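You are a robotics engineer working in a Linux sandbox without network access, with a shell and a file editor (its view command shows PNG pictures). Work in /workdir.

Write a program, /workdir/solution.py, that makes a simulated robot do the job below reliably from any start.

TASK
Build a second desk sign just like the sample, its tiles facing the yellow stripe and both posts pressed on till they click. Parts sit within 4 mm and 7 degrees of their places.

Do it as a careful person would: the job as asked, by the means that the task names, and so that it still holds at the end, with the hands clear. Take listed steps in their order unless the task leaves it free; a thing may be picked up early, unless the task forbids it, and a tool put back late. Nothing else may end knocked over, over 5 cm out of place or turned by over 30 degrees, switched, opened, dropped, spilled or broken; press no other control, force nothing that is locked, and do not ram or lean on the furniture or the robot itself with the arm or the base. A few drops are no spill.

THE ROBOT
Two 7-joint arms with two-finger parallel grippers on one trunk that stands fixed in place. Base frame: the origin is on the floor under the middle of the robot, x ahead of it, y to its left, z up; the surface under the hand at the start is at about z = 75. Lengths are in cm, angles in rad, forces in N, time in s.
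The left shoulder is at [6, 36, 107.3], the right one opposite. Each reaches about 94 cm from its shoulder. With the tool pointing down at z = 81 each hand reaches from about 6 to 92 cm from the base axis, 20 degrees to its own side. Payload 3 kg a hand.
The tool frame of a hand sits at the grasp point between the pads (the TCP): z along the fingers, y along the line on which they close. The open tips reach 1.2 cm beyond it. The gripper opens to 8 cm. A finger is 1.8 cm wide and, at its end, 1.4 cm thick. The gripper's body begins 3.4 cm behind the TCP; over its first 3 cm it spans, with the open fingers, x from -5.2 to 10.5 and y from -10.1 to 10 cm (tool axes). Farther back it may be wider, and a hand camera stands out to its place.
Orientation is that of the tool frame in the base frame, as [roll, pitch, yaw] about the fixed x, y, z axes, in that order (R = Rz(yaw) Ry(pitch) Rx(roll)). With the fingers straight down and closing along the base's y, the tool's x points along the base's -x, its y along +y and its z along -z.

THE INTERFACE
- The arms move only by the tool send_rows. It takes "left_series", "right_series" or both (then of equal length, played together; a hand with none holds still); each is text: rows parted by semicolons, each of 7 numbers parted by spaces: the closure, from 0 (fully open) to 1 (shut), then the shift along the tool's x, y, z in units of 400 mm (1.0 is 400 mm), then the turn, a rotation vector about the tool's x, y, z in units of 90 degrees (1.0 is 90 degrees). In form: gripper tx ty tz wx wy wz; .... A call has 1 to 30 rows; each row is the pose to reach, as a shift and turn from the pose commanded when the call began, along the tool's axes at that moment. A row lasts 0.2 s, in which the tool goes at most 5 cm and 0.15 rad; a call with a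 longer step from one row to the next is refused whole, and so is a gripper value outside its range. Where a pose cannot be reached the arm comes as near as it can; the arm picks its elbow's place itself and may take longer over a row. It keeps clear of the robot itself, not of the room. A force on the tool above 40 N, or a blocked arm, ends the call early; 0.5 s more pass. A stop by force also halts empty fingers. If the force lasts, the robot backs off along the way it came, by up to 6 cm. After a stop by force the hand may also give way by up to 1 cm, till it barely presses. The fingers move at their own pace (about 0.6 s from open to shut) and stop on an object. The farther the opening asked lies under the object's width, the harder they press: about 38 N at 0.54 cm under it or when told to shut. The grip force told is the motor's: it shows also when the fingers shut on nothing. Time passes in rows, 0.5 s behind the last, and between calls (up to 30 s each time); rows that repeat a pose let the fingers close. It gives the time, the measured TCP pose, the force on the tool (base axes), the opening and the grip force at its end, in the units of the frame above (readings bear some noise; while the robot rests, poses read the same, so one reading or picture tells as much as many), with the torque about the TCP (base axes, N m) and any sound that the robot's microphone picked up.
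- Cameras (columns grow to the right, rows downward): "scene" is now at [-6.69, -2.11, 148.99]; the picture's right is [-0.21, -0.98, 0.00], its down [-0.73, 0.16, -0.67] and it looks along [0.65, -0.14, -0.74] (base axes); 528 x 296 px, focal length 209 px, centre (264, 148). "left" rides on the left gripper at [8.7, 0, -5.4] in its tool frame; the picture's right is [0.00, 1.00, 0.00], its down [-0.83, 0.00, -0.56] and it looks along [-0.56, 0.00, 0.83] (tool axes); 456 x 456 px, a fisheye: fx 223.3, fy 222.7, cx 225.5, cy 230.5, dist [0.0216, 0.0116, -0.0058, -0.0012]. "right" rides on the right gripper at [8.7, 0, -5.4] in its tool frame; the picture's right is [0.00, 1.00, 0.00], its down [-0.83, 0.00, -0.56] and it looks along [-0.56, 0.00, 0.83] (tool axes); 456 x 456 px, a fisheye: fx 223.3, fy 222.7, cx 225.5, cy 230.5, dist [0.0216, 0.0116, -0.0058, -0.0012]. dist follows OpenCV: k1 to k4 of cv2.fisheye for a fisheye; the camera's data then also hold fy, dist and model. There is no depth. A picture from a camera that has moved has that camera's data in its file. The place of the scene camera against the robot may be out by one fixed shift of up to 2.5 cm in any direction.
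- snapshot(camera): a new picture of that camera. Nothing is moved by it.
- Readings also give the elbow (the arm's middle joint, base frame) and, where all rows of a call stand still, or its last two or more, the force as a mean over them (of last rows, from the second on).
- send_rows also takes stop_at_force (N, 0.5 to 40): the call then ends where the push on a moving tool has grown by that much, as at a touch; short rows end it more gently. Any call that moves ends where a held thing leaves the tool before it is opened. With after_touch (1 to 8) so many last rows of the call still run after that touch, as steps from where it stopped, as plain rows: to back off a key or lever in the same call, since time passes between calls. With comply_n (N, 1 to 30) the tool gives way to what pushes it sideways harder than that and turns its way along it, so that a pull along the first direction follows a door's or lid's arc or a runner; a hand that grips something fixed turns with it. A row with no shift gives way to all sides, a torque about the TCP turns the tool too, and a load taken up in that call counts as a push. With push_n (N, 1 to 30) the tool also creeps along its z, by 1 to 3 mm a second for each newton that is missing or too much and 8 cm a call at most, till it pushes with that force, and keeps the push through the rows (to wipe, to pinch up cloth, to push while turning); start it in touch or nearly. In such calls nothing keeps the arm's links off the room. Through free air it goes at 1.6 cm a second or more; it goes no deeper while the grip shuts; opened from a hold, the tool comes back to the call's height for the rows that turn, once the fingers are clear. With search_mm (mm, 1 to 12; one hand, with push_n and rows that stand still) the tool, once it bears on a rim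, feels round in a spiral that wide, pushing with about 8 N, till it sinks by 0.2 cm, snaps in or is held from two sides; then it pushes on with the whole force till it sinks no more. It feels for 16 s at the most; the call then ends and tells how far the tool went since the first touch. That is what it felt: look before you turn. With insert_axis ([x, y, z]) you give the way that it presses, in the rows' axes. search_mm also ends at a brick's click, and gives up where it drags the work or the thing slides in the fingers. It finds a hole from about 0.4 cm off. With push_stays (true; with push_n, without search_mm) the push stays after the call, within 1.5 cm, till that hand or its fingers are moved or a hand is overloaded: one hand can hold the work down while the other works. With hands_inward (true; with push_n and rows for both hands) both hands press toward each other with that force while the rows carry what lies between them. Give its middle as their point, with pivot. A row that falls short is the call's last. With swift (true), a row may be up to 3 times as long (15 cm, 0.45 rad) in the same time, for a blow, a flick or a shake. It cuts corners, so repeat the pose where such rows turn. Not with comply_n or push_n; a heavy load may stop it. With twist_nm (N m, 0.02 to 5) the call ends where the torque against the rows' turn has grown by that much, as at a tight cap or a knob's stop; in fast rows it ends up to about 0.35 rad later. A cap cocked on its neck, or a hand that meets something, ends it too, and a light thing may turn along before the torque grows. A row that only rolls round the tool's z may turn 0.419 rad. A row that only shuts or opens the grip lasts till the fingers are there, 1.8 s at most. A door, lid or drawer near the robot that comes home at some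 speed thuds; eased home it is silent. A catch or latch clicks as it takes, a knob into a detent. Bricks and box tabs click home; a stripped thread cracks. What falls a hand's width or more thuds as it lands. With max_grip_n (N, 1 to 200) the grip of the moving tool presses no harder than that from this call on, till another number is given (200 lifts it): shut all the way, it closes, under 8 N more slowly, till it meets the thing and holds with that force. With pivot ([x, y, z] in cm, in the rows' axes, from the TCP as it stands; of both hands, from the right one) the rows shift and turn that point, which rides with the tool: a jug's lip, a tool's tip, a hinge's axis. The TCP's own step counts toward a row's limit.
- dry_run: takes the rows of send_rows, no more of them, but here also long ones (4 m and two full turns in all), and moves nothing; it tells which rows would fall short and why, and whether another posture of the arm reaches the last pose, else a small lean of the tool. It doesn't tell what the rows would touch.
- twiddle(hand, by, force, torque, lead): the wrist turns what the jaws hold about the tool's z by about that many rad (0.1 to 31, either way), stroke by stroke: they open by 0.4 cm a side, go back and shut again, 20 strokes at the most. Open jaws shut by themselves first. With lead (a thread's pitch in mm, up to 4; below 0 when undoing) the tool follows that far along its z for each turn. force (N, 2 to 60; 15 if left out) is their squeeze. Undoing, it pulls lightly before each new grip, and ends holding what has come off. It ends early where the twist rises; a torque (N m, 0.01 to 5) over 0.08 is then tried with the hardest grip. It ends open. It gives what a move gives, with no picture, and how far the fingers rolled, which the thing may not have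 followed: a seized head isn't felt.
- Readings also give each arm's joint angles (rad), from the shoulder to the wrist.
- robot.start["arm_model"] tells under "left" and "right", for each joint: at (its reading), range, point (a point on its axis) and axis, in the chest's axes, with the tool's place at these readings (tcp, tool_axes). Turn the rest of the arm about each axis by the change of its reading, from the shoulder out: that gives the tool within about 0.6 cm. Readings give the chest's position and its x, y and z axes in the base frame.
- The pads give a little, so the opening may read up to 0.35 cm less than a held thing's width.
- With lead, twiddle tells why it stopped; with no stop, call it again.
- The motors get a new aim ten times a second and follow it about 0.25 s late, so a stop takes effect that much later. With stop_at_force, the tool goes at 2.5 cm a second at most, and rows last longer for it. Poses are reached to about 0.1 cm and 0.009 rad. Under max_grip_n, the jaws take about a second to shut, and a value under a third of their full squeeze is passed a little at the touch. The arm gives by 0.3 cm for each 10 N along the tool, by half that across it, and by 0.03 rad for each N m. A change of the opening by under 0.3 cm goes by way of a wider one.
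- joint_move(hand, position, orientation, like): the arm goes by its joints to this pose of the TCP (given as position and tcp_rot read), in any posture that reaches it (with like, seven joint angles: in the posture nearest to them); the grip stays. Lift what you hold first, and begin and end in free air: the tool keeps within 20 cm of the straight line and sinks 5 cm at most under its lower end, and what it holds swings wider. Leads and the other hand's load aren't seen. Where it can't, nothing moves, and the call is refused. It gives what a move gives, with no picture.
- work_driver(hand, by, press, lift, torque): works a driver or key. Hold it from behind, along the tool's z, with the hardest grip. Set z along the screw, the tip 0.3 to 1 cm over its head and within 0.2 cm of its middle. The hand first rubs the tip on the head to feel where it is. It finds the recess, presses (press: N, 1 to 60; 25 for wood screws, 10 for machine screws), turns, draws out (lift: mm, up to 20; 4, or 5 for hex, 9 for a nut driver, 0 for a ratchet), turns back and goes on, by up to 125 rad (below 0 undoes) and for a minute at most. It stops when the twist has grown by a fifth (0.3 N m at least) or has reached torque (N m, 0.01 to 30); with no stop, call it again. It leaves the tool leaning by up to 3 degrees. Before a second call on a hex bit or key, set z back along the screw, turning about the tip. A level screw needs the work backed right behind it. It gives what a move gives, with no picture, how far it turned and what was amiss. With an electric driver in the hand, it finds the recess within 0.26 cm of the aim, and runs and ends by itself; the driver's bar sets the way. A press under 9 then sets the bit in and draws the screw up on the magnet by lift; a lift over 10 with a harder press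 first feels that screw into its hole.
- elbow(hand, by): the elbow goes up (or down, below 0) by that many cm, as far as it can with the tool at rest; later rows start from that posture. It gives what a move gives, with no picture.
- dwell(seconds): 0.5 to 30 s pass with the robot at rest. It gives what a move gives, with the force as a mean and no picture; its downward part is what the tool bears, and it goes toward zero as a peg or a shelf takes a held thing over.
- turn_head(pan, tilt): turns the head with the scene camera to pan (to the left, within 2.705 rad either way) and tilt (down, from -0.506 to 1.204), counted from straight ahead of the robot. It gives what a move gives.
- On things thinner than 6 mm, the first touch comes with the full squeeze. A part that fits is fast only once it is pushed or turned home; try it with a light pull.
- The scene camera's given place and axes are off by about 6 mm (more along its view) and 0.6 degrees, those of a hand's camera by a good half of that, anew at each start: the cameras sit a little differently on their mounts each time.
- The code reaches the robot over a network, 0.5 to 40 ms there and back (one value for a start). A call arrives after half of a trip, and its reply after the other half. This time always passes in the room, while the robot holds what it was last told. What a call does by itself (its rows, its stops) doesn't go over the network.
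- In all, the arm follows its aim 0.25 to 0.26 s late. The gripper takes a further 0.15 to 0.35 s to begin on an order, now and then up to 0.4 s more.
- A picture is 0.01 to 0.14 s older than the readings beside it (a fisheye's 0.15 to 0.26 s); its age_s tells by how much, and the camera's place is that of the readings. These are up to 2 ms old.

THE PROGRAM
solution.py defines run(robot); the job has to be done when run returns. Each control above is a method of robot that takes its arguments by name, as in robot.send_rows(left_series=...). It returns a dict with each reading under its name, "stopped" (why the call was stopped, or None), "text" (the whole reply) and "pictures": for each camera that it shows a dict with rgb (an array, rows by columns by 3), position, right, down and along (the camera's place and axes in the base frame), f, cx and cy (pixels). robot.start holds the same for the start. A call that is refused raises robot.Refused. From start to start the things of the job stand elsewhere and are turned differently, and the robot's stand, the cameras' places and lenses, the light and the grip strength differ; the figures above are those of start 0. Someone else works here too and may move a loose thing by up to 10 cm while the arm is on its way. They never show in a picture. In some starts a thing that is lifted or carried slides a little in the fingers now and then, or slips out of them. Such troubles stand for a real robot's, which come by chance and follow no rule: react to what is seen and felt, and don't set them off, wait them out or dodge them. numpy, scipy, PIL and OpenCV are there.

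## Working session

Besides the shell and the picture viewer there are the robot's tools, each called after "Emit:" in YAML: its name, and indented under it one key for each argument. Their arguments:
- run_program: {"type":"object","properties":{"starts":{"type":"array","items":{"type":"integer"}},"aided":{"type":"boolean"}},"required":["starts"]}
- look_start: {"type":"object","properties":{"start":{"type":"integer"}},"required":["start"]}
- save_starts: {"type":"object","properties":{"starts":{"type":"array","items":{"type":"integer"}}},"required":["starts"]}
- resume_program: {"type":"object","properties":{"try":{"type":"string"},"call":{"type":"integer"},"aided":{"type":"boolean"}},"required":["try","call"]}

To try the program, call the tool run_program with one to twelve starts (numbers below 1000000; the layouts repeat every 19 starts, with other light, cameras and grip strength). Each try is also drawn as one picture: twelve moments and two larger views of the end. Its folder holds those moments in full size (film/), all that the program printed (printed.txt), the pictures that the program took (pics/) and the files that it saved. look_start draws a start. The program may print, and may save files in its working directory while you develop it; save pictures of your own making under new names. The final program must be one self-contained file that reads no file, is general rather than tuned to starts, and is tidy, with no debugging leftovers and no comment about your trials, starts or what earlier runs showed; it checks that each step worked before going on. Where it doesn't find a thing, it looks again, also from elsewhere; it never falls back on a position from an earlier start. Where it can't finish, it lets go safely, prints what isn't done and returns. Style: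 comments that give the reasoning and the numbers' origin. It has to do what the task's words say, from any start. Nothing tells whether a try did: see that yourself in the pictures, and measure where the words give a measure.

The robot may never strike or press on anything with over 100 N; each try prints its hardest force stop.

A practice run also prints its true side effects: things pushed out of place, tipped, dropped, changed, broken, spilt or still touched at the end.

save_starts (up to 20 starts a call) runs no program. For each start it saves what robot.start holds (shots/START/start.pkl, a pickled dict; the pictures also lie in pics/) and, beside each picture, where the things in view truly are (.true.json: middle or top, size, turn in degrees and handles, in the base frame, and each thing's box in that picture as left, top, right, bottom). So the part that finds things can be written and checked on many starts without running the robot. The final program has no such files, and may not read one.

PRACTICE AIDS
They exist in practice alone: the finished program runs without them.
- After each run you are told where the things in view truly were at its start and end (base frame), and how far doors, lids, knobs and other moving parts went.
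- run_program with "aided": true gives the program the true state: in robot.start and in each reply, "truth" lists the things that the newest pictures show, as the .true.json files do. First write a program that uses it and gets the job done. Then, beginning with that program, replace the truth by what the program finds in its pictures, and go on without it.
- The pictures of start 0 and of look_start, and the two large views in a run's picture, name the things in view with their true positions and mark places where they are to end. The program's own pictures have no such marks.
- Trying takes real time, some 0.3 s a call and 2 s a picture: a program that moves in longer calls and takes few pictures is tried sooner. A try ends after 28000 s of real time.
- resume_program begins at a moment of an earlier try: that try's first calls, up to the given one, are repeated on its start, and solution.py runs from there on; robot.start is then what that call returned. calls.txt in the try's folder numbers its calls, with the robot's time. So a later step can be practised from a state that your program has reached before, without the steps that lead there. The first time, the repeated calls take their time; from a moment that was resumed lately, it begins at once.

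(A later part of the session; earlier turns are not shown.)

```bash
cd /workdir/dev; cat m4_find.py; cat dbg.py
```

```text
# --------------------------------------------------------------------------
# The foot. Its frame lies on the desk under its middle: x along the slot, to the right
# for one who reads the sign, and y away from the stripe.
# --------------------------------------------------------------------------

STRIPE = np.array([0.0, -2.17, 1.0])
STUD_X = 9.9
LEVEL_FREEDOM = np.array([2.0, 2.0, 0.0, 0.0, 0.0, 0.1])


def stripe_outlines(eye):
    lines = loop(STRIPE + np.array([[-9.98, 0.68, 0], [9.98, 0.68, 0], [9.98, -0.68, 0], [-9.98, -0.68, 0]]))
    # From behind, the ridge hides the stripe's inner edge. The short ends get more points.
    hidden = eye[1] > -1.2 + 0.2 * (eye[2] - 2)
    return [Outline("yellow", lines[2:3] if hidden else lines[::2], 0.6), Outline("yellow", lines[1::2], 0.25)]


def find_stripes(views):
    """Poses of the feet whose yellow stripes (20 x 1.4 cm) show at nearly full length."""
    plan, guesses = Plan(WORK_LOW, WORK_HIGH, 0.2), []
    for view in views:
        # The stripe's yellow is about 0.85, that of wood 0.4.
        yellow, seen = view.sample(view.shades["yellow"], plan.at(DESK + 1))
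        yellow = seen & (yellow > 0.55)
        labels, count = ndimage.label(yellow)
        for i in range(count):
            xy = plan.xy[labels == i + 1]
            if len(xy) < 60:
                continue
            # Lettering cuts the stripe in two, so take in all the yellow on this piece's line.
            for _ in range(2):
                way = np.linalg.svd(xy - xy.mean(0), full_matrices=False)[2][0]
                off = plan.xy[yellow] - xy.mean(0)
                xy = plan.xy[yellow][(np.abs(off @ way) < 16) & (np.abs(off @ [way[1], -way[0]]) < 1.1)]
            along = xy @ way
            if 17 < np.ptp(along) < 22 and 0.4 < len(xy) * plan.cell ** 2 / np.ptp(along) < 1.9:
                middle = xy.mean(0) + way * ((along.min() + along.max()) / 2 - along.mean())
                guesses.append((abs(np.ptp(along) - 20) + gap(view.camera.p, middle) / 20, middle, bearing(way)))
    feet = []
    for _, middle, yaw in sorted(guesses, key=first):
        if all(gap(foot.out(STRIPE), middle) > 4 for foot in feet):
            sides = [Pose.level([*middle, DESK + 1], y) * Pose(-STRIPE) for y in (yaw, yaw + np.pi)]
            feet.append(max(sides, key=lambda foot: ridge_evidence(views, foot)))
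    return feet


def ridge_evidence(views, foot):
    """How much lengthwise pattern there is where this pose has the ridge, its slot and any
    tiles; on the stripe's other side there is plain desk."""
    x, y = np.meshgrid(np.arange(-8.5, 9), np.arange(-0.9, 1.6, 0.1), indexing="ij")
    points, evidence = foot.out(np.dstack([x, y, 0 * x + 2])), []
    for view in views:
        values, seen = view.sample(view.shades["metal"], points)
        if seen.all(1).sum() > 6 and gap(view.camera.p, foot.p) < 32:
            across = np.median(values[seen.all(1)], axis=0)
            evidence.append(min(np.abs(np.diff(across)).sum(), 1.0) + 2 * max(0, 0.6 - across.mean()))
    return np.mean(evidence or [0])


def tiles_stand_in(views, foot):
    """How dark the four tile places of a foot look (0 for desk, 0.7 for tiles)."""
    x, z = np.meshgrid(np.arange(-8.5, 9), [2.8, 4.0, 5.2])
    points = foot.out(np.dstack([x, 0 * x, z]))
    facing = [view for view in views if abs(unit(foot.into(view.camera.p))[1]) > 0.35]
    return np.nanmean(np.r_[mean_over(facing or views, lambda view: view.shades["dark"], points).ravel(), 0])


# --------------------------------------------------------------------------
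# Posts and tiles: dark convex bodies. A post's frame is in the middle of its black body,
# z toward the pin. A tile's is in its middle, with the foot's axes once it is in place.
# --------------------------------------------------------------------------

HALF = {"post": np.array([0.8, 0.8, 1.8]), "tile": np.array([2.2, 0.4, 2.8]), "rail": np.array([11.2, 1.1, 0.8])}
BODY = {"post": np.r_[ring(1.8 * EZ, 0.8), ring(-1.8 * EZ, 0.8)], "tile": corners(-HALF["tile"], HALF["tile"]),
        "rail": corners(-HALF["rail"], HALF["rail"]), "foot": corners((-11.2, -3.2, 0), (11.2, 3.2, 1))}
BOARD = 1.2  # the height of the post board, and of the tile holder's floor

# Points that must look dark: on a tile, those clear of its print and of the holder's slot.
CORE = {"post": np.array([[x, y, z] for x, y in ((0.4, 0), (-0.4, 0), (0, 0.4), (0, -0.4)) for z in (-1.3, 0, 1.3)]),
        "tile": np.array([[x, 0, z] for x in (-1.8, 1.8) for z in (-1.4, 0, 1.2, 2.3)] + [[-0.6, 0, 2.3], [0.6, 0, 2.3]])}
RIM = {"post": np.r_[ring(EZ, 1.5, 6), ring(-EZ, 1.5, 6), [2.9 * EZ, -2.9 * EZ]],
       "tile": np.array([[x, y, z] for x in (-1.5, 1.5) for y in (-1.2, 1.2) for z in (-1, 2)]
                        + [[x, 0, z] for x in (-2.9, 2.9) for z in (-1, 0.5, 2)] + [[x, 0, 3.5] for x in (-1.5, 1.5)])}


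class Part:
    def __init__(self, kind, pose, score=1.0):
        self.kind, self.pose, self.score = kind, pose, score
        self.print_ = self.seat = None  # for a tile: its print, and the seat that this calls for

    @property
    def upright(self):
        return self.pose.R[2, 2] > 0.97

    @property
    def bottom(self):
        return self.pose.out(BODY[self.kind])[:, 2].min()

    def resting(self, floor=0.0):
        """The pose on a level floor, with that side down which is most nearly down now."""
        up = self.pose.R[:, np.abs(self.pose.R[2]).argmax()]
        R = righting(up * np.sign(up[2])) @ self.pose.R
        return Pose(self.pose.p * FLAT + (DESK + floor - (BODY[self.kind] @ R[2]).min()) * EZ, R)

    def fit_at_rest(self, views, freedom, reaches):
        """Fit the pose. Height and tilt are what pictures tell worst, so a part that rests on the
        desk or the board within 3.5 mm is taken to do so exactly."""
        def at_rest():
            body = BODY[self.kind]
            return next((pose for pose in (self.resting(0), self.resting(BOARD))
                         if np.abs(pose.out(body) - self.pose.out(body))[:, 2].max() < 0.35), None)

        # A post or a tile that stands cannot lean.
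        if self.kind == "rail" or not (self.upright and at_rest()):
            self.pose, reaches = fit(views, self.pose, self.outlines, freedom, reaches), reaches[-2:]
        pose = at_rest()
        if pose:
            up = np.abs(pose.R[2]).round()
            self.pose = fit(views, pose, self.outlines, np.r_[1 - up, max(freedom[3:]) * up], reaches)

    def overlaps(self, other):
        """Whether two dark parts would share their space, so that only one of them is real."""
        return any((np.abs(a.pose.into(b.pose.out(CORE[b.kind]))) < HALF[a.kind] + 0.25).all(1).any()
                   or np.linalg.norm(a.pose.p - b.pose.p) < 1.4 for a, b in ((self, other), (other, self)))

    def outlines(self, eye):
        if self.kind == "tile" and self.upright and 0.5 < self.bottom - DESK < 1.7:
            # It stands in a slot, which hides its lowest centimetre.
            lines = silhouette(np.maximum(BODY["tile"], [-9, -9, -1.6]), eye)
            return [Outline("dark", [(a, b) for a, b in lines if max(a[2], b[2]) > 0])]
        return [Outline("dark", silhouette(BODY[self.kind], eye))]

    def refine(self, views, reaches=(6, 4, 2.5, 1.5)):
        """Fit the pose anew; the score tells how well the outline and the dark inside agree."""
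        views = nearest(views, self.pose.p, 6)
        if len(views) < 2:
            self.score = 0.0
            return self
        self.fit_at_rest(views, [1, 1, 1, 0.25, 0.25, 0.25], reaches)
        inside = np.nan_to_num(mean_over(views, lambda view: view.black, self.pose.out(CORE[self.kind]))).mean()
        self.score = support(views, self.pose, self.outlines) * min(1, inside / 0.8) ** 2
        self.score *= 1 if -0.35 < self.bottom - DESK < 2.5 else 0.5
        return self


def nearest(views, point, count):
    """The closest views that have a point in sight."""
    showing = [view for view in views if view.sees(view.project(point))]
    return sorted(showing, key=lambda view: np.linalg.norm(view.camera.p - point))[:count]


# How a part may rest: its axes, the height of what it rests on, and into how many steps half
# a turn about the vertical is parted for the first guess. One that fell may lean on something.
ON_SIDE = turn(np.pi / 2 * EY)
IN_HOLDER = [(np.eye(3), BOARD, 24)]
RESTS = {"post": [(R, floor, count) for R, count in ((np.eye(3), 1), (turn(np.pi / 2 * EX), 8)) for floor in (0, BOARD)],
         "tile": IN_HOLDER + [(np.eye(3), 0, 24), (ON_SIDE, 0, 24)] + [(turn(np.pi / 2 * EX), floor, 12) for floor in (0, BOARD, 2.2)]}
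LEANING = {kind: [(turn(np.radians(tilt) * EX) @ R, floor, 12) for tilt in (30, 65, 115, 150) for R in edges for floor in (0, BOARD)]
           for kind, edges in (("post", [np.eye(3)]), ("tile", [np.eye(3), ON_SIDE]))}


def find_dark_parts(views, kind, rests, low, high, allowed):
    """Posts or tiles in a region, the best first. Space that looks dark from all sides gives
    first guesses; each is then fitted to the pictures and must earn its score there."""
    plan, levels = Plan(low, high, 0.3), np.arange(DESK - 1.2, DESK + 8.5, 0.4)
    hull = np.array([np.nan_to_num(mean_over(views, lambda view: view.black, plan.at(z), 2)) if z > DESK
                     else np.zeros(plan.shape) for z in levels]) ** 2
    seeds = plan.at(0)[(hull.max(0) > 0.5) & allowed(plan.xy)]

    def darkness(points):
        level = np.clip(np.rint((points[:, 2] - levels[0]) / 0.4).astype(int), 0, len(levels) - 1)
        return hull[(level, *plan.cells(seeds[:, None] + points))].mean(1)

    guesses = []
    for R, floor, count in rests:
        rest = Pose((DESK + floor + np.abs(R[2]) @ HALF[kind]) * EZ, R)
        poses = [Pose.level(0 * EZ, yaw) * rest for yaw in np.arange(count) * np.pi / count]
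        merit = np.array([darkness(pose.out(CORE[kind])) - 0.7 * darkness(pose.out(RIM[kind])) for pose in poses])
        taken = []
        for i in np.argsort(-merit.max(0)):
            if merit[:, i].max() < 0.3:
                break
            if all(gap(seeds[i], other) > 1.5 for other in taken):
                taken.append(seeds[i])
                guesses.append((merit[:, i].max(), Pose(seeds[i]) * poses[merit[:, i].argmax()]))
    guesses.sort(key=first, reverse=True)
    parts = []
    for part in sorted((Part(kind, pose).refine(views) for _, pose in guesses[:80]), key=lambda part: -part.score):
        if part.score > 0.3 and not any(part.overlaps(other) for other in parts):
            parts.append(part)
    return parts


def pin_up(views, post):
    """Turn a lying post's frame so that z points at the end with the pin. The middle of that end
    shows the light pin (0.4 or more), the middle of the other one a black hole (0.2)."""
    lightness = {1: [], -1: []}
    for view in nearest(views, post.pose.p, 6):
        eye = unit(post.pose.into(view.camera.p))
        end = 1 if eye[2] > 0 else -1
        # Points on the axis that have the end face behind them. Wood in front of it is reddish.
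        out = 1.8 + np.linspace(0, 0.5, 5) * min(1.5, abs(eye[2]) / np.hypot(*eye[:2]))
        red, green, _ = view.sample(view.rgb, post.pose.out(end * out[:, None] * EZ))[0].T
        if abs(eye[2]) > 0.25 and (red - green).max() < 0.07:
            lightness[end].append(green.max())
    if np.median(lightness[-1] or [0.38]) > np.median(lightness[1] or [0.38]):
        post.pose = post.pose.nudged([0, 0, 0, np.pi, 0, 0])
    return lightness


# --------------------------------------------------------------------------
# The print on the tiles
# --------------------------------------------------------------------------

PLACES = (-6.75, -2.25, 2.25, 6.75)  # along the 18 cm slot
SEATED = 3.8                         # height of a tile's middle in the foot

# A grid over the print, 1 mm fine, from the underline to above the figures.
FACE = np.array([[[x, -0.4, z] for x in np.arange(-20, 21) / 10] for z in np.arange(22, -21, -1) / 10])
HALF_TURNS = [Pose(0 * EZ, turn(np.pi * axis)) for axis in (0 * EZ, EZ, EY, EX)]


def faces(views, pose):
    """The front of a tile as the two views that resolve it best show it. White and yellow
    print are both light in red."""
    shown = []
    for view in views:
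        uv = view.project(pose.out(FACE))
        if pose.into(view.camera.p)[1] < -2 and view.sees(uv[8:]).all():
            stretch = np.linalg.svd([uv[0, -1] - uv[0, 0], uv[-1, 0] - uv[0, 0]])[1][1]
            shown.append((stretch, cv2.GaussianBlur(1 - pick_up(view.shades["dark"], uv), (0, 0), 1.0)))
    shown.sort(key=first, reverse=True)
    return [face for stretch, face in shown[:2] if stretch > max(10, 0.7 * shown[0][0])]


def likeness(these, those, top):
    """The best correlation of two sets of faces, allowing a shift of 3 mm. Rows above `top`
    are left out."""
    return max([cv2.matchTemplate(a[top - 3:], b[top:-3, 3:-3], cv2.TM_CCOEFF_NORMED).max()
                for a in these for b in those if a.std() > 0.04] or [0])


def facing_front(views, pose, print_, top=3):
    """Of the four ways to lay a frame in a tile, the one that shows this print upright."""
    scored = [(likeness(faces(views, pose * flip), print_, top), pose * flip) for flip in HALF_TURNS]
    return max(scored, key=first)


def match_tiles(views, sample, tiles):
    """The tile for each place of the sample, from left to right, and how well it matches. The
    chosen tiles' frames are turned to have the print in front."""
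    # The sample's rail hides its tiles from 1 cm above their middle (row 12) upward.
    prints = [faces(views, sample * Pose([x, 0, SEATED])) for x in PLACES]
    scores = np.array([[[likeness(faces(views, tile.pose * flip), print_, 12) for flip in HALF_TURNS[:2]]
                        for tile in tiles] for print_ in prints])
    matches = []
    for place, i in zip(*linear_sum_assignment(-scores.max(2))):
        tiles[i].pose = tiles[i].pose * HALF_TURNS[scores[place, i].argmax()]
        matches.append((tiles[i], scores[place, i].max()))
    return matches


# --------------------------------------------------------------------------
# The rail. Its frame is in its middle, x along it, z along its two holes.
# --------------------------------------------------------------------------

class Rail(Part):
    def __init__(self, pose):
        super().__init__("rail", pose)

    def outlines(self, eye):
        """The long edges, the short ones and the holes of the faces that are turned to the eye."""
        half, lines = HALF["rail"], [[], [], []]
        for a, b in ((a, b) for a in BODY["rail"] for b in BODY["rail"] if np.sum(a != b) == 1 and np.all(a <= b)):
            # A face seen at a grazing angle is too narrow to show two edges.
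            if np.any((a == b) & (eye * np.sign(a) - half > 0.15 * np.linalg.norm(eye - (a + b) / 2 * [0, 1, 1]))):
                lines[int(a[0] == b[0])].append((a, b))
        top = np.sign(eye[2])
        for x in (-STUD_X, STUD_X):
            hole = np.array([x, 0, top * half[2]])
            if top * unit(eye - hole)[2] > 0.3:
                lines[2] += loop(ring(hole, 0.4, 12)[::int(top)])
        return [Outline(shade, group, spacing)
                for shade, group, spacing in zip(("metal", "metal", "dark"), lines, (0.8, 0.3, 1)) if group]

    def refine(self, views, reaches=(5, 3, 2, 1.5)):
        views = nearest(views, self.pose.p, 6)
        if len(views) < 2:
            self.score = 0.0
            return self
        self.fit_at_rest(views, [1, 1, 1, 0.02, 0.08, 0.08], reaches)
        # The ends and the holes tell the rail from other long edges, so each group counts alike.
        groups = [support(views, self.pose, lambda eye: self.outlines(eye)[i:i + 1]) for i in range(3)]
        # It may lie on anything up to the sign's tiles, whose top is at 6.6 cm.
        self.score = np.mean(groups) * (1 if -0.35 < self.bottom - DESK < 7 else 0.5)
        return self


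def groove_evidence(views, pose):
    """Lengthwise bands on the rail's +z face, in the view that faces it best. The groove makes
    them; the plain face only shades off evenly."""
    x, y = np.meshgrid(np.arange(-8, 8.1, 0.5), np.linspace(-0.8, 0.8, 17), indexing="ij")
    points, best = pose.out(np.dstack([x, y, 0 * x + HALF["rail"][2]])), (0, None)
    for view in views:
        values, seen = view.sample(view.shades["metal"], points)
        eye = pose.into(view.camera.p)
        if seen.all(1).sum() > 12:
            across = np.median(values[seen.all(1)], axis=0)
            bands = np.std(across - np.polyval(np.polyfit(y[0], across, 2), y[0])) / across.mean()
            best = max(best, (eye[2] / (eye @ eye), bands), key=first)
    return best[1]


def find_rails(views, low, high, allowed):
    """Rails in a region, the best first. A guess is two long parallel edges with grey between."""
    plan, guesses = Plan(low, high, 0.2), []
    for top in (1.6, 2.3, 2.9, 3.6):
        points, edges, grey, count = plan.at(DESK + top), 0, 0, 0
        for view in views:
            rgb, seen = view.sample(view.rgb, points)
            seen = seen & (np.linalg.norm(points - view.camera.p, axis=-1) < 48)
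            slope = np.gradient(rgb[..., 1])
            # With its angle doubled, a slope points the same way whichever side is lighter.
            slope = (slope[0] + 1j * slope[1]) ** 2
            edges = edges + seen * slope / (np.abs(slope) + 0.025 ** 2)
            grey = grey + seen * ((np.ptp(rgb, axis=-1) < 0.2) & (rgb[..., 1] > 0.5))
            count = count + seen
        edges, grey = edges / (count + 1), grey / np.maximum(count, 1) * allowed(plan.xy)
        size = int(np.hypot(*plan.shape))
        for yaw in np.radians(np.arange(0, 180, 2)):
            # Look at the plan turned so that this direction runs down its rows.
            M = turn(yaw * EZ)[1::-1, 1::-1]
            M = np.c_[M, np.array(plan.shape[::-1]) / 2 - M @ [size / 2, size / 2]]
            layers = np.dstack([(-edges * np.exp(-2j * yaw)).real, grey]).astype(np.float32)
            layers = cv2.blur(cv2.warpAffine(layers, M, (size, size), flags=cv2.WARP_INVERSE_MAP + cv2.INTER_LINEAR), (1, 111))
            for reach, R in ((5.5, np.eye(3)), (4, turn(np.pi / 2 * EX))):
                rim = [np.roll(layers[..., 0], -int(np.floor(k * reach)), axis=1) for k in (1, -1)]
                merit = (np.minimum(*rim) + 0.25 * sum(rim)) * layers[..., 1] ** 2
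                row, column = np.unravel_index(merit.argmax(), merit.shape)
                xy = plan.low + plan.cell * (M @ [column, row, 1])[::-1]
                z = DESK + top - np.abs(R[2]) @ HALF["rail"]
                if z > DESK + 0.7:
                    guesses.append((merit.max(), Pose.level([*xy, z], yaw) * Pose(0 * EZ, R)))
    guesses.sort(key=first, reverse=True)
    return sorted((Rail(pose).refine(views) for _, pose in guesses[:24]), key=lambda rail: -rail.score)


# ---- debug wrapper (dev only) ----
import pickle, time as _time, traceback as _tb, functools as _ft
_run = run; _print = print
def run(robot):
    np.set_printoptions(precision=2, suppress=True, linewidth=200)
    out = open('out.txt', 'w'); log = []; track = []; truth = {}; depth = [0]; now = [0.0]; jobs = []; stack = []
    def P(*a): print('%6.1f' % now[0], '  ' * depth[0], *a, file=out); out.flush()
    globals()['P'] = P
    class R2:
        start = robot.start; Refused = robot.Refused
        def __getattr__(s, k):
            def f(**kw):
                r = getattr(robot, k)(**kw); now[0] = r.get('time_s', now[0])
                for t in r.get('truth', []):
                    if t['name'] != 'sign post': truth[t['name']] = [t]
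                ps = [t for t in r.get('truth', []) if t['name'] == 'sign post']
                if ps: truth['sign post'] = ps
                track.append((k, stack[-1] if stack else '', {a: b for a, b in r.items() if a not in ('pictures', 'text')}))
                if k == 'snapshot': s.pic = r['pictures'][kw['camera']]
                for key in r:
                    if 'out of reach' in key: P('  * reach', r[key], np.array(r[key.split()[0] + '_position']))
                if (r.get('stopped') and 'as was asked' not in r['stopped']) or r.get('heard'):
                    n = 'left' if 'left_series' in kw else 'right'
                    P('  * call', len(track), 'stop:', str(r.get('stopped'))[:50], 'heard:', r.get('heard'), np.array(r[n + '_position']), 'F', np.array(r[n + '_contact_force']))
                return r
            return f
    rb = R2()
    def show(v):
        if isinstance(v, Hand): return v.name
        if isinstance(v, Part): return '%s%s@%s y%.0f up%s s%.2f' % (v.kind, '[%s]' % v.seat if v.seat else '', v.pose.p, np.degrees(v.pose.yaw), v.pose.R[2], v.score)
        if isinstance(v, Stance): return 'S%s y%.0f p%.2f' % (v.p, np.degrees(v.facing), v.pitch)
        if isinstance(v, Pose): return 'P%s y%.1f' % (v.p, np.degrees(v.yaw))
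        if isinstance(v, Move): return 'Move(%s %s %s w%.1f o%.1f -> %s c%.1f)' % (v.how, v.hand.name, show(v.grip.stance), v.grip.width, v.grip.opening, show(v.grip.stance_for(v.target)), v.cost)
        if isinstance(v, (str, bool, int)): return str(v)
        if isinstance(v, float): return '%.2f' % v
        if isinstance(v, list) and v and isinstance(v[0], tuple) and isinstance(v[0][0], Part): return str([round(float(b), 2) for a, b in v])
        return '.'
    def trace(owner, name, post=None, quiet=False):
        f = owner[name] if isinstance(owner, dict) else getattr(owner, name)
        def g(*a, **k):
            if not quiet: P(name, *[show(v) for v in a if show(v) != '.'])
            depth[0] += 1; stack.append(name); t = _time.process_time()
            try: r = f(*a, **k)
            except Trouble as e:
                if not getattr(e, 'told', 0): P('!! TROUBLE', e); e.told = 1
                raise
            finally: depth[0] -= 1; stack.pop()
            if post: P('  =', name, post(r, *a), 'cpu%.0f' % (_time.process_time() - t))
            return r
        if isinstance(owner, dict): owner[name] = g
        else: setattr(owner, name, g)
    look = Hand.look
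    def look2(h):
        v = look(h); log.append(dict(tag='/'.join(stack), hand=h.name, raw=rb.pic['rgb'], tool=(v.tool.p, v.tool.R), opening=h.read('opening'), truth=pickle.loads(pickle.dumps(truth)), call=len(track), t=now[0], fix=h.camera_fix.copy())); return v
    Hand.look = look2
    trace(Job, 'survey', lambda r, j, a: '\n' + '\n'.join('         ' + show(p) for p in j.parts()))
    trace(Job, 'calibrate', lambda r, j, h: '%s %s %s' % (h.camera_fix * [1, 1, 1, 57, 57, 57], show(j.foot.pose), np.array([support([v], j.foot.pose, stripe_outlines) for v in r])), True)
    insp = Job.inspect
    def insp2(j, *a): j.lastv = insp(j, *a); return j.lastv
    Job.inspect = insp2
    trace(Job, 'examine', lambda r, j, h, p, s: show(p) + (' prints ' + ' '.join(('*%.2f' if t is p else '%.2f') % facing_front(j.lastv, p.pose, t.print_)[0] for t in j.lying_about('tile')) if p.kind == 'tile' else ''), True)
    trace(Job, 'locate_foot', lambda r, j, v: show(j.foot.pose), True)
    trace(Job, 'pick', lambda r, j, m: 'opening %.2f' % m.hand.read('opening'))
    trace(Job, 'enter', lambda r, j, h, g, *a: 'miss %s' % (j.foot.pose.R.T @ (h.measured().p - g.p)))
    def steps(r, j, h, g, *a):
        T = list(itertools.takewhile(lambda t: t[1] == 'work_in', track[::-1]))[::-1]; R = j.foot.pose.R
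        return '%s miss %s ' % (r, R.T @ (h.measured().p - g.p)) + ' '.join('%.2f(%.0f %.0f %.0f)' % (t[2][h.name + '_position'][2] - g.p[2], *(R.T @ (t[2][h.name + '_contact_force'] - j.free_force))) for t in T)
    trace(Job, 'work_in', steps, True)
    def sit(r, j, n, V):
        p = j.mounted[n]; q = j.foot.pose * p.pose
        if p.kind == 'rail': q = fit(V, q, p.outlines, [0.3, 0.05, 0.1, 0.02, 0.02, 0.02], (5, 3, 2, 1.5)); return '%s %s %s %.2f' % (n, r, j.foot.pose.into(q.p), support(V, q, p.outlines))
        return '%s %s %.2f' % (n, r, np.nan_to_num(mean_over(V, lambda v: v.black, q.out(CORE[p.kind][CORE[p.kind][:, 2] <= 0]))).mean())
    trace(Hand, 'untwist', lambda r, h: np.array(h.read('joint angles')))
    trace(globals(), 'pin_up', lambda r, *a: '%s %s' % (np.array(r[1]), np.array(r[-1])), True)
    trace(Job, 'sits', sit, True)
    trace(Job, 'search', lambda r, j, V, k, a, rad, *w: '%s r%s: ' % (k, rad) + ' | '.join(show(p) for p in r[:(7 if rad > 50 and not w else 2)]), True)
    def margins(r, V, sample, tiles):
        pr = [faces(V, sample * Pose([x, 0, SEATED])) for x in PLACES]
        return ' '.join('%.2f/%.2f' % (s, max(likeness(faces(V, t.pose * f), p, 12) for t in tiles if t is not m for f in HALF_TURNS[:2])) for (m, s), p in zip(r, pr))
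    trace(globals(), 'facing_front', lambda r, *a: '%.2f' % r[0], True) if 0 else None
    trace(Job, 'check_load', lambda r, j, h, v: show(h.load.held), True)
    trace(globals(), 'end_offset', lambda r, *a: '%.2f' % r, True)
    trace(globals(), 'match_tiles', margins, True)
    for n in ('mount', 'roll', 'put_down', 'free_hands', 'place_foot'): trace(Job, n)
    for n in ('overview', 'look_at_tiles', 'read_sample', 'inspect', 'look_at_foot', 'look_around', 'look_at_sign', 'review'): trace(Job, n, None, True)
    said = []
    def print2(*a, **k):
        if k: return _print(*a, **k)
        said.append(a[0])
        if 'Looking' not in a[0]: _print(*a)
        if len(said) > 3 and len(set(said[-4:])) == 1 and 'sli' not in a[0]: raise RuntimeError('repeats: ' + a[0])
    globals()['print'] = print2
    if 'STRESS' in globals(): STRESS(rb, P)
    try: _run(rb)
    except Exception:
        P(_tb.format_exc()); print('EXCEPTION', _tb.format_exc()[-120:])
    P('end; calls', len(track), 'pictures', len(log), 'cpu %.0f' % _time.process_time())
    pickle.dump(log, open('log.pkl', 'wb')); pickle.dump(track, open('track.pkl', 'wb'))
```

```bash
cd /workdir/dev; cat m1_core.py m2_view.py | head -370; cat lg.sh t30.py
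```

```text
import copy
import itertools

import cv2
import numpy as np
from scipy import ndimage
from scipy.optimize import linear_sum_assignment
from scipy.spatial.transform import Rotation

EX, EY, EZ = np.eye(3)
FLAT = np.array([1.0, 1.0, 0.0])


class Trouble(Exception):
    """A step did not work out; the caller may look again and retry."""


class Jam(Trouble):
    """A part came to a stop above its seat."""


# --------------------------------------------------------------------------
# Rigid frames (cm, rad)
# --------------------------------------------------------------------------

def turn(vector):
    """Rotation matrix of a rotation vector."""
    return cv2.Rodrigues(np.asarray(vector, float))[0]


def turn_of(matrix):
    """Rotation vector of a rotation matrix."""
    return Rotation.from_matrix(matrix).as_rotvec()


def righting(up):
    """The shortest rotation that makes a direction point up."""
    axis = np.cross(up, EZ)
    return turn(unit(axis) * np.arctan2(np.linalg.norm(axis), up[2]))


def wrap(angle):
    return (angle + np.pi) % (2 * np.pi) - np.pi


def unit(v):
    return v / (np.linalg.norm(v, axis=-1, keepdims=True) + 1e-12)


def heading(yaw):
    return np.array([np.cos(yaw), np.sin(yaw), 0.0])


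def bearing(v):
    return np.arctan2(v[1], v[0])


def first(pair):
    return pair[0]


def gap(a, b):
    """Horizontal distance of two points."""
    return np.hypot(a[0] - b[0], a[1] - b[1])


class Pose:
    """A frame: origin p, axes in the columns of R."""

    def __init__(self, p, R=np.eye(3)):
        self.p, self.R = np.array(p, float), np.array(R, float)

    @staticmethod
    def level(p, yaw):
        return Pose(p, turn(yaw * EZ))

    @property
    def yaw(self):
        return bearing(self.R[:, 0])

    def out(self, points):
        """Points of this frame in the outer frame."""
        return np.asarray(points, float) @ self.R.T + self.p

    def into(self, points):
        return (np.asarray(points, float) - self.p) @ self.R

    def __mul__(self, other):
        return Pose(self.out(other.p), self.R @ other.R)

    def inverse(self):
        return Pose(-self.p @ self.R, self.R.T)

    def nudged(self, six):
        """Shifted and turned along its own axes."""
        return self * Pose(six[:3], turn(six[3:]))


class Stance(Pose):
    """A tool pose. At yaw 0, pitch 0 the fingers point down and the camera looks along the
    base's x; a positive pitch, about the closing line, raises the camera's side."""

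    def __init__(self, p, yaw, pitch=0.0):
        super().__init__(p, turn(yaw * EZ) @ np.diag([-1.0, 1.0, -1.0]) @ turn(pitch * EY))
        self.facing, self.pitch = yaw, pitch

    @staticmethod
    def of(pose):
        """The stance nearest a pose whose closing line is about level."""
        yaw = bearing(pose.R[:, 1]) - np.pi / 2
        return Stance(pose.p, yaw, np.arctan2(-pose.R[:, 2] @ heading(yaw), -pose.R[2, 2]))

    def moved(self, by):
        return Stance(self.p + by, self.facing, self.pitch)

    def toward(self, other, share):
        return Stance(self.p + share * (other.p - self.p), self.facing + share * (other.facing - self.facing),
                      self.pitch + share * (other.pitch - self.pitch))

    def at_height(self, z):
        return self.moved((z - self.p[2]) * EZ)


# --------------------------------------------------------------------------
# Pictures of the hand cameras
# --------------------------------------------------------------------------

DESK = 75.0

# The cameras' nominal mount in the tool frame, from the robot's description.
MOUNT = Pose([8.66, 0.0, -5.37], turn(turn_of([[0, -0.8268, -0.5625], [1, 0, 0], [0, -0.5625, 0.8268]])))


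def aimed_at(point, facing, distance, dip):
    """The stance whose camera looks at a point from a distance, `dip` below the level. With the
    fingers straight down the camera dips by 0.974 rad."""
    camera = Stance(0 * EZ, facing, dip - 0.974) * MOUNT
    return Stance(point - camera.out(distance * EZ), facing, dip - 0.974)


def corners(low, high):
    return np.array([[x, y, z] for x in (low[0], high[0]) for y in (low[1], high[1]) for z in (low[2], high[2])])


def pick_up(image, uv):
    """Bilinear samples of an image at pixel positions of any shape."""
    flat = np.asarray(uv, np.float32).reshape(-1, 2)
    wide = np.resize(flat, ((len(flat) + 999) // 1000, 1000, 2)) if len(flat) else np.zeros((1, 1000, 2), np.float32)
    values = cv2.remap(image, wide, None, cv2.INTER_LINEAR, borderMode=cv2.BORDER_CONSTANT)
    return values.reshape(-1, *image.shape[2:])[:len(flat)].reshape(np.shape(uv)[:-1] + image.shape[2:])


class View:
    """A fisheye picture and where it was taken. The camera's place comes from the tool's
    reading, the mount and the hand's calibration, which may improve after the picture."""

    def __init__(self, picture, hand):
        self.hand, self.tool = hand, hand.measured()
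        self.focal = np.array([picture["f"], picture["fy"]])
        self.centre = np.array([picture["cx"], picture["cy"]])
        self.dist = picture["dist"]

        # The hand's own body and fingers, as they show in its pictures (a fingertip moves
        # 10 px for each cm of opening), and the dark corners of the fisheye.
        row, column = np.indices(picture["rgb"].shape[:2])
        aside, tips = np.abs(column - self.centre[0]), 10 * hand.read("opening")
        fingers = (row > 286) & (aside > tips - 14) & (aside < tips + 50 + np.maximum(0, row - 315))
        free = ~fingers & (row < 378 - aside ** 2 / 1100) & (np.hypot(aside, row - self.centre[1]) < 248)
        self.free = cv2.erode(np.pad(free[1:-1, 1:-1], 1).astype(np.float32), np.ones((3, 3)))

        # Colours count relative to the grey desk, which undoes brightness and colour cast.
        # It makes up most of the grey pixels below the camera, and the floor is darker.
        rgb = cv2.GaussianBlur(picture["rgb"].astype(np.float32), (0, 0), 0.7)
        eye = self.camera.p
        around = eye * FLAT + DESK * EZ + (eye[2] - DESK) * np.mgrid[-1:1:40j, -1:1:40j, 0:1].reshape(3, -1).T
        uv = self.project(around)
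        seen = pick_up(rgb, uv[self.sees(uv)])
        grey = seen[seen.min(1) >= 0.7 * seen.max(1)]
        grey = grey if len(grey) > 50 else rgb[free]
        desk = grey[np.argsort(grey.sum(1))[len(grey) * 5 // 10:len(grey) * 8 // 10]].mean(0)
        self.rgb = rgb / np.maximum(desk, 1)
        red, green, blue = (self.rgb[..., i].copy() for i in range(3))
        # Each of these is high inside the things that it is named for.
        self.shades = {"yellow": np.minimum(red, 1.15 * green) - blue, "dark": 1 - red, "metal": green}
        # Posts and tiles show at 0.2 to 0.4; shaded wood is redder, the blue dispenser bluer.
        self.black = ((red + 1.2 * (red - blue) < 0.55) & (blue < 0.65)).astype(np.float32)

    @property
    def camera(self):
        return (self.tool * MOUNT).nudged(self.hand.camera_fix)

    def project(self, points, camera=None):
        q = (camera or self.camera).into(points)
        off = np.hypot(q[..., 0], q[..., 1]) + 1e-9
        angle = np.arctan2(off, q[..., 2])
        # The lens's polynomial holds inside the picture only; beyond it the angle is kept.
        a2, (k1, k2, k3, k4) = np.minimum(angle, 1.3) ** 2, self.dist
        bent = angle * (1 + a2 * (k1 + a2 * (k2 + a2 * (k3 + a2 * k4))))
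        return q[..., :2] * (bent / off)[..., None] * self.focal + self.centre

    def without(self, points):
        """The same view with a convex body, such as the hand's load, masked out."""
        shadow = np.zeros(self.free.shape, np.uint8)
        for uv in self.project(points):
            cv2.circle(shadow, tuple(np.rint(uv).astype(int).tolist()), 7, 1, -1)
        if shadow.any():
            cv2.fillConvexPoly(shadow, cv2.convexHull(cv2.findNonZero(shadow)), 1)
        view = copy.copy(self)
        view.free = self.free * (shadow == 0)
        return view

    def sees(self, uv):
        return pick_up(self.free, uv) > 0.99

    def sample(self, image, points):
        """An image's values where the points show, and which of the points are in sight."""
        uv = self.project(points)
        return pick_up(image, uv), self.sees(uv)


def mean_over(views, image_of, points, least=1):
    """The mean of what the views show at the points; NaN where too few of them see a point."""
    total, count = np.zeros((2, *np.shape(points)[:-1]))
    for view in views:
        values, seen = view.sample(image_of(view), points)
        total, count = total + values * seen, count + seen
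    return np.where(count >= least, total / np.maximum(count, 1), np.nan)


class Plan:
    """A level grid over a part of the desk."""

    def __init__(self, low, high, cell):
        self.low, self.cell = np.array(low[:2], float), cell
        self.xy = np.stack(np.meshgrid(*(np.arange(low[i], high[i], cell) for i in (0, 1)), indexing="ij"), -1)
        self.shape = self.xy.shape[:2]

    def at(self, z):
        return np.dstack([self.xy, np.full(self.shape, z)])

    def cells(self, points):
        index = np.rint((np.asarray(points)[..., :2] - self.low) / self.cell).astype(int)
        return tuple(np.clip(index[..., i], 0, self.shape[i] - 1) for i in (0, 1))


# All that the two arms can work on, and a hand's width more.
WORK_LOW, WORK_HIGH = (28, -62), (108, 60)


# --------------------------------------------------------------------------
# Fitting a part's outline to pictures
# --------------------------------------------------------------------------

class Outline:
    """Edges of a part as one eye sees them: points along each, running clockwise in the
    picture round the part. `shade` names the picture in which they show."""

    def __init__(self, shade, lines, spacing=0.4):
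        self.shade = shade
        self.points, self.along, self.line = [], [], []
        for i, (a, b) in enumerate(np.array(lines, float)):
            n = max(1, round(np.linalg.norm(b - a) / spacing))
            self.points += [a + (b - a) * (k + 0.5) / n for k in range(n)]
            self.along += [unit(b - a)] * n
            self.line += [i] * n
        self.points, self.along, self.line = np.array(self.points), np.array(self.along), np.array(self.line)


def loop(points):
    return list(zip(points, np.roll(points, -1, axis=0)))


def ring(centre, radius, n=16):
    """A level circle, clockwise from above."""
    return np.array([centre + radius * heading(-2 * np.pi * k / n) for k in range(n)])


def silhouette(vertices, eye):
    """The rim of a convex body around the origin."""
    ahead = unit(-eye)
    right = unit(np.cross(ahead, EZ if abs(ahead[2]) < 0.9 else EX))
    rays = vertices - eye
    flat = np.c_[rays @ right, rays @ np.cross(ahead, right)] / np.maximum(rays @ ahead, 0.1)[:, None]
    return loop(vertices[cv2.convexHull(flat.astype(np.float32), returnPoints=False).ravel()])


# The least rise of a shade from pixel to pixel that counts as an edge: well above the
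# grain, and a quarter of what the blurriest camera shows at such an edge.
EDGE = {"yellow": 0.05, "dark": 0.04, "metal": 0.02}


def find_edges(view, pose, outline, reach):
    """Look across an outline, `reach` px to either side, for the edge in the picture.
    Returns the normals, the edges' places along them, their offsets and their weights."""
    uv = view.project(pose.out(outline.points))
    run = unit(view.project(pose.out(outline.points + 0.02 * outline.along)) - uv)
    normal = np.c_[run[:, 1], -run[:, 0]]
    steps = np.arange(-reach - 1, reach + 1.1, 0.5)
    values = pick_up(view.shades[outline.shade], uv[:, None] + steps[:, None] * normal[:, None])
    fall, steps = values[:, :-2] - values[:, 2:], steps[1:-1]
    if outline.shade == "metal":
        # Metal mirrors the room and may be lighter or darker than what lies behind it.
        fall = np.abs(fall)
    left, middle, right = fall[:, :-2], fall[:, 1:-1], fall[:, 2:]
    peaks = (middle >= left) & (middle > right) & (middle > EDGE[outline.shade])
    merit = peaks * np.sqrt(np.abs(middle)) / (1 + (steps[1:-1] / reach) ** 2)
    best = np.arange(len(uv)), merit.argmax(1)
    offset = steps[1:-1][best[1]] + 0.25 * (right - left)[best] / np.maximum((2 * middle - left - right)[best], 1e-6)
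    seen = view.sees(uv + reach * normal) & view.sees(uv - reach * normal)
    weight = seen * peaks[best] * np.minimum(1, middle[best] / (3 * EDGE[outline.shade]))
    offset = np.where(weight > 0, offset, reach)
    return normal, (uv * normal).sum(1) + offset, np.where(seen, offset, np.nan), weight


def fit(views, pose, outlines, freedom, reaches=(6, 4, 2.5, 1.5), hand=None):
    """Move a pose till the part's outlines lie on the edges in all views. `freedom` holds the
    expected errors along and about the part's axes. With a hand, its camera is fitted too."""
    scale = np.r_[freedom, [] if hand is None else [0.5] * 3 + [0.008] * 3]
    x = np.r_[np.zeros(6), [] if hand is None else hand.camera_fix]
    moving = np.flatnonzero(scale)

    def places(x, found):
        at = pose.nudged(x[:6])
        return np.concatenate([(view.project(at.out(points), (view.tool * MOUNT).nudged(x[6:]) if view.hand is hand
                                             else camera) * normal).sum(1) for view, camera, points, normal in found])

    for reach in reaches:
        at, found, targets, weights = pose.nudged(x[:6]), [], [], []
        for view in views:
            for outline in outlines(at.into(view.camera.p)):
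                normal, target, _, weight = find_edges(view, at, outline, reach)
                found.append((view, view.camera, outline.points, normal))
                targets.append(target)
                weights.append(weight)
        targets, weights = np.concatenate(targets), np.concatenate(weights)
        start = places(x, found)
        J = np.array([places(x + 0.01 * scale[i] * np.eye(len(x))[i], found) - start for i in moving]).T / 0.01
        step = np.zeros(len(moving))
        for softness in (1.0, 0.5, 0.3, 0.25):
            # Edges far from the rest belong to something else and lose their say.
            say = weights / (1 + ((targets - start - J @ step) / (softness * reach)) ** 2) ** 2
            step = np.linalg.solve((J.T * say) @ J + np.eye(len(moving)),
                                   (J.T * say) @ (targets - start) - x[moving] / scale[moving])
        x[moving] += step * scale[moving]
        if hand is not None:
            hand.camera_fix = x[6:].copy()
    return pose.nudged(x[:6])


def support(views, pose, outlines):
    """The share of the visible outline that lies within a pixel of an edge."""
    offsets = np.concatenate([[np.nan]] + [find_edges(view, pose, outline, 2.0)[2]
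                                           for view in views for outline in outlines(pose.into(view.camera.p))])
    seen = ~np.isnan(offsets)
    return np.sum(np.abs(offsets[seen]) < 1.0) / max(seen.sum(), 20)
#!/bin/bash
# lg.sh RUN FROM TO [pattern to drop]: compact trace between robot times
awk -v a=$2 -v b=$3 '{if ($1+0>0) t=$1+0; if (t>=a && t<=b) print}' /workdir/runs/$1*/out.txt | grep -v "${4:-zzzz}" | sed -E 's/ cpu[0-9]+//; s/ +/ /g; s/stop: stopped in row [0-9]+ \((left|right) hand\): the/stop/; s/heard: None//; s/\[ /[/g; s/ \]/]/g; s/force on.*t[ol]* \[/F [/' | cut -c1-${W:-210}
exec(open('/workdir/dev/data.py').read()); exec(src(1,2,3,4,5,6,7))
def loadf(run,want=lambda l:True,most=40):
    log=pickle.load(open(glob.glob('/workdir/runs/'+run+'*')[0]+'/log.pkl','rb')); H={n:FakeHand(n) for n in('left','right')}; V=[]
    for l in log:
        h=H[l['hand']]; h.camera_fix=l['fix'] if np.any(l['fix']) else h.camera_fix
        if not want(l) or len(V)>=most: continue
        h.pose=Pose(*l['tool']); h.opening=l['opening']
        v=View(dict(LENS,rgb=l['raw']),h); v.tag=l['tag']; v.truth=l['truth']; v.t=l['t']; v.raw=l['raw']; V.append(v)
    return V
def crop(v,p,half=70,s=3):
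    c=np.clip(v.project(np.array(p,float)).round().astype(int),half,456-half); im=v.raw[c[1]-half:c[1]+half,c[0]-half:c[0]+half][::-1,::-1]
    return cv2.resize(np.clip(im*1.3,0,255).astype(np.uint8),None,fx=s,fy=s,interpolation=cv2.INTER_CUBIC)
```

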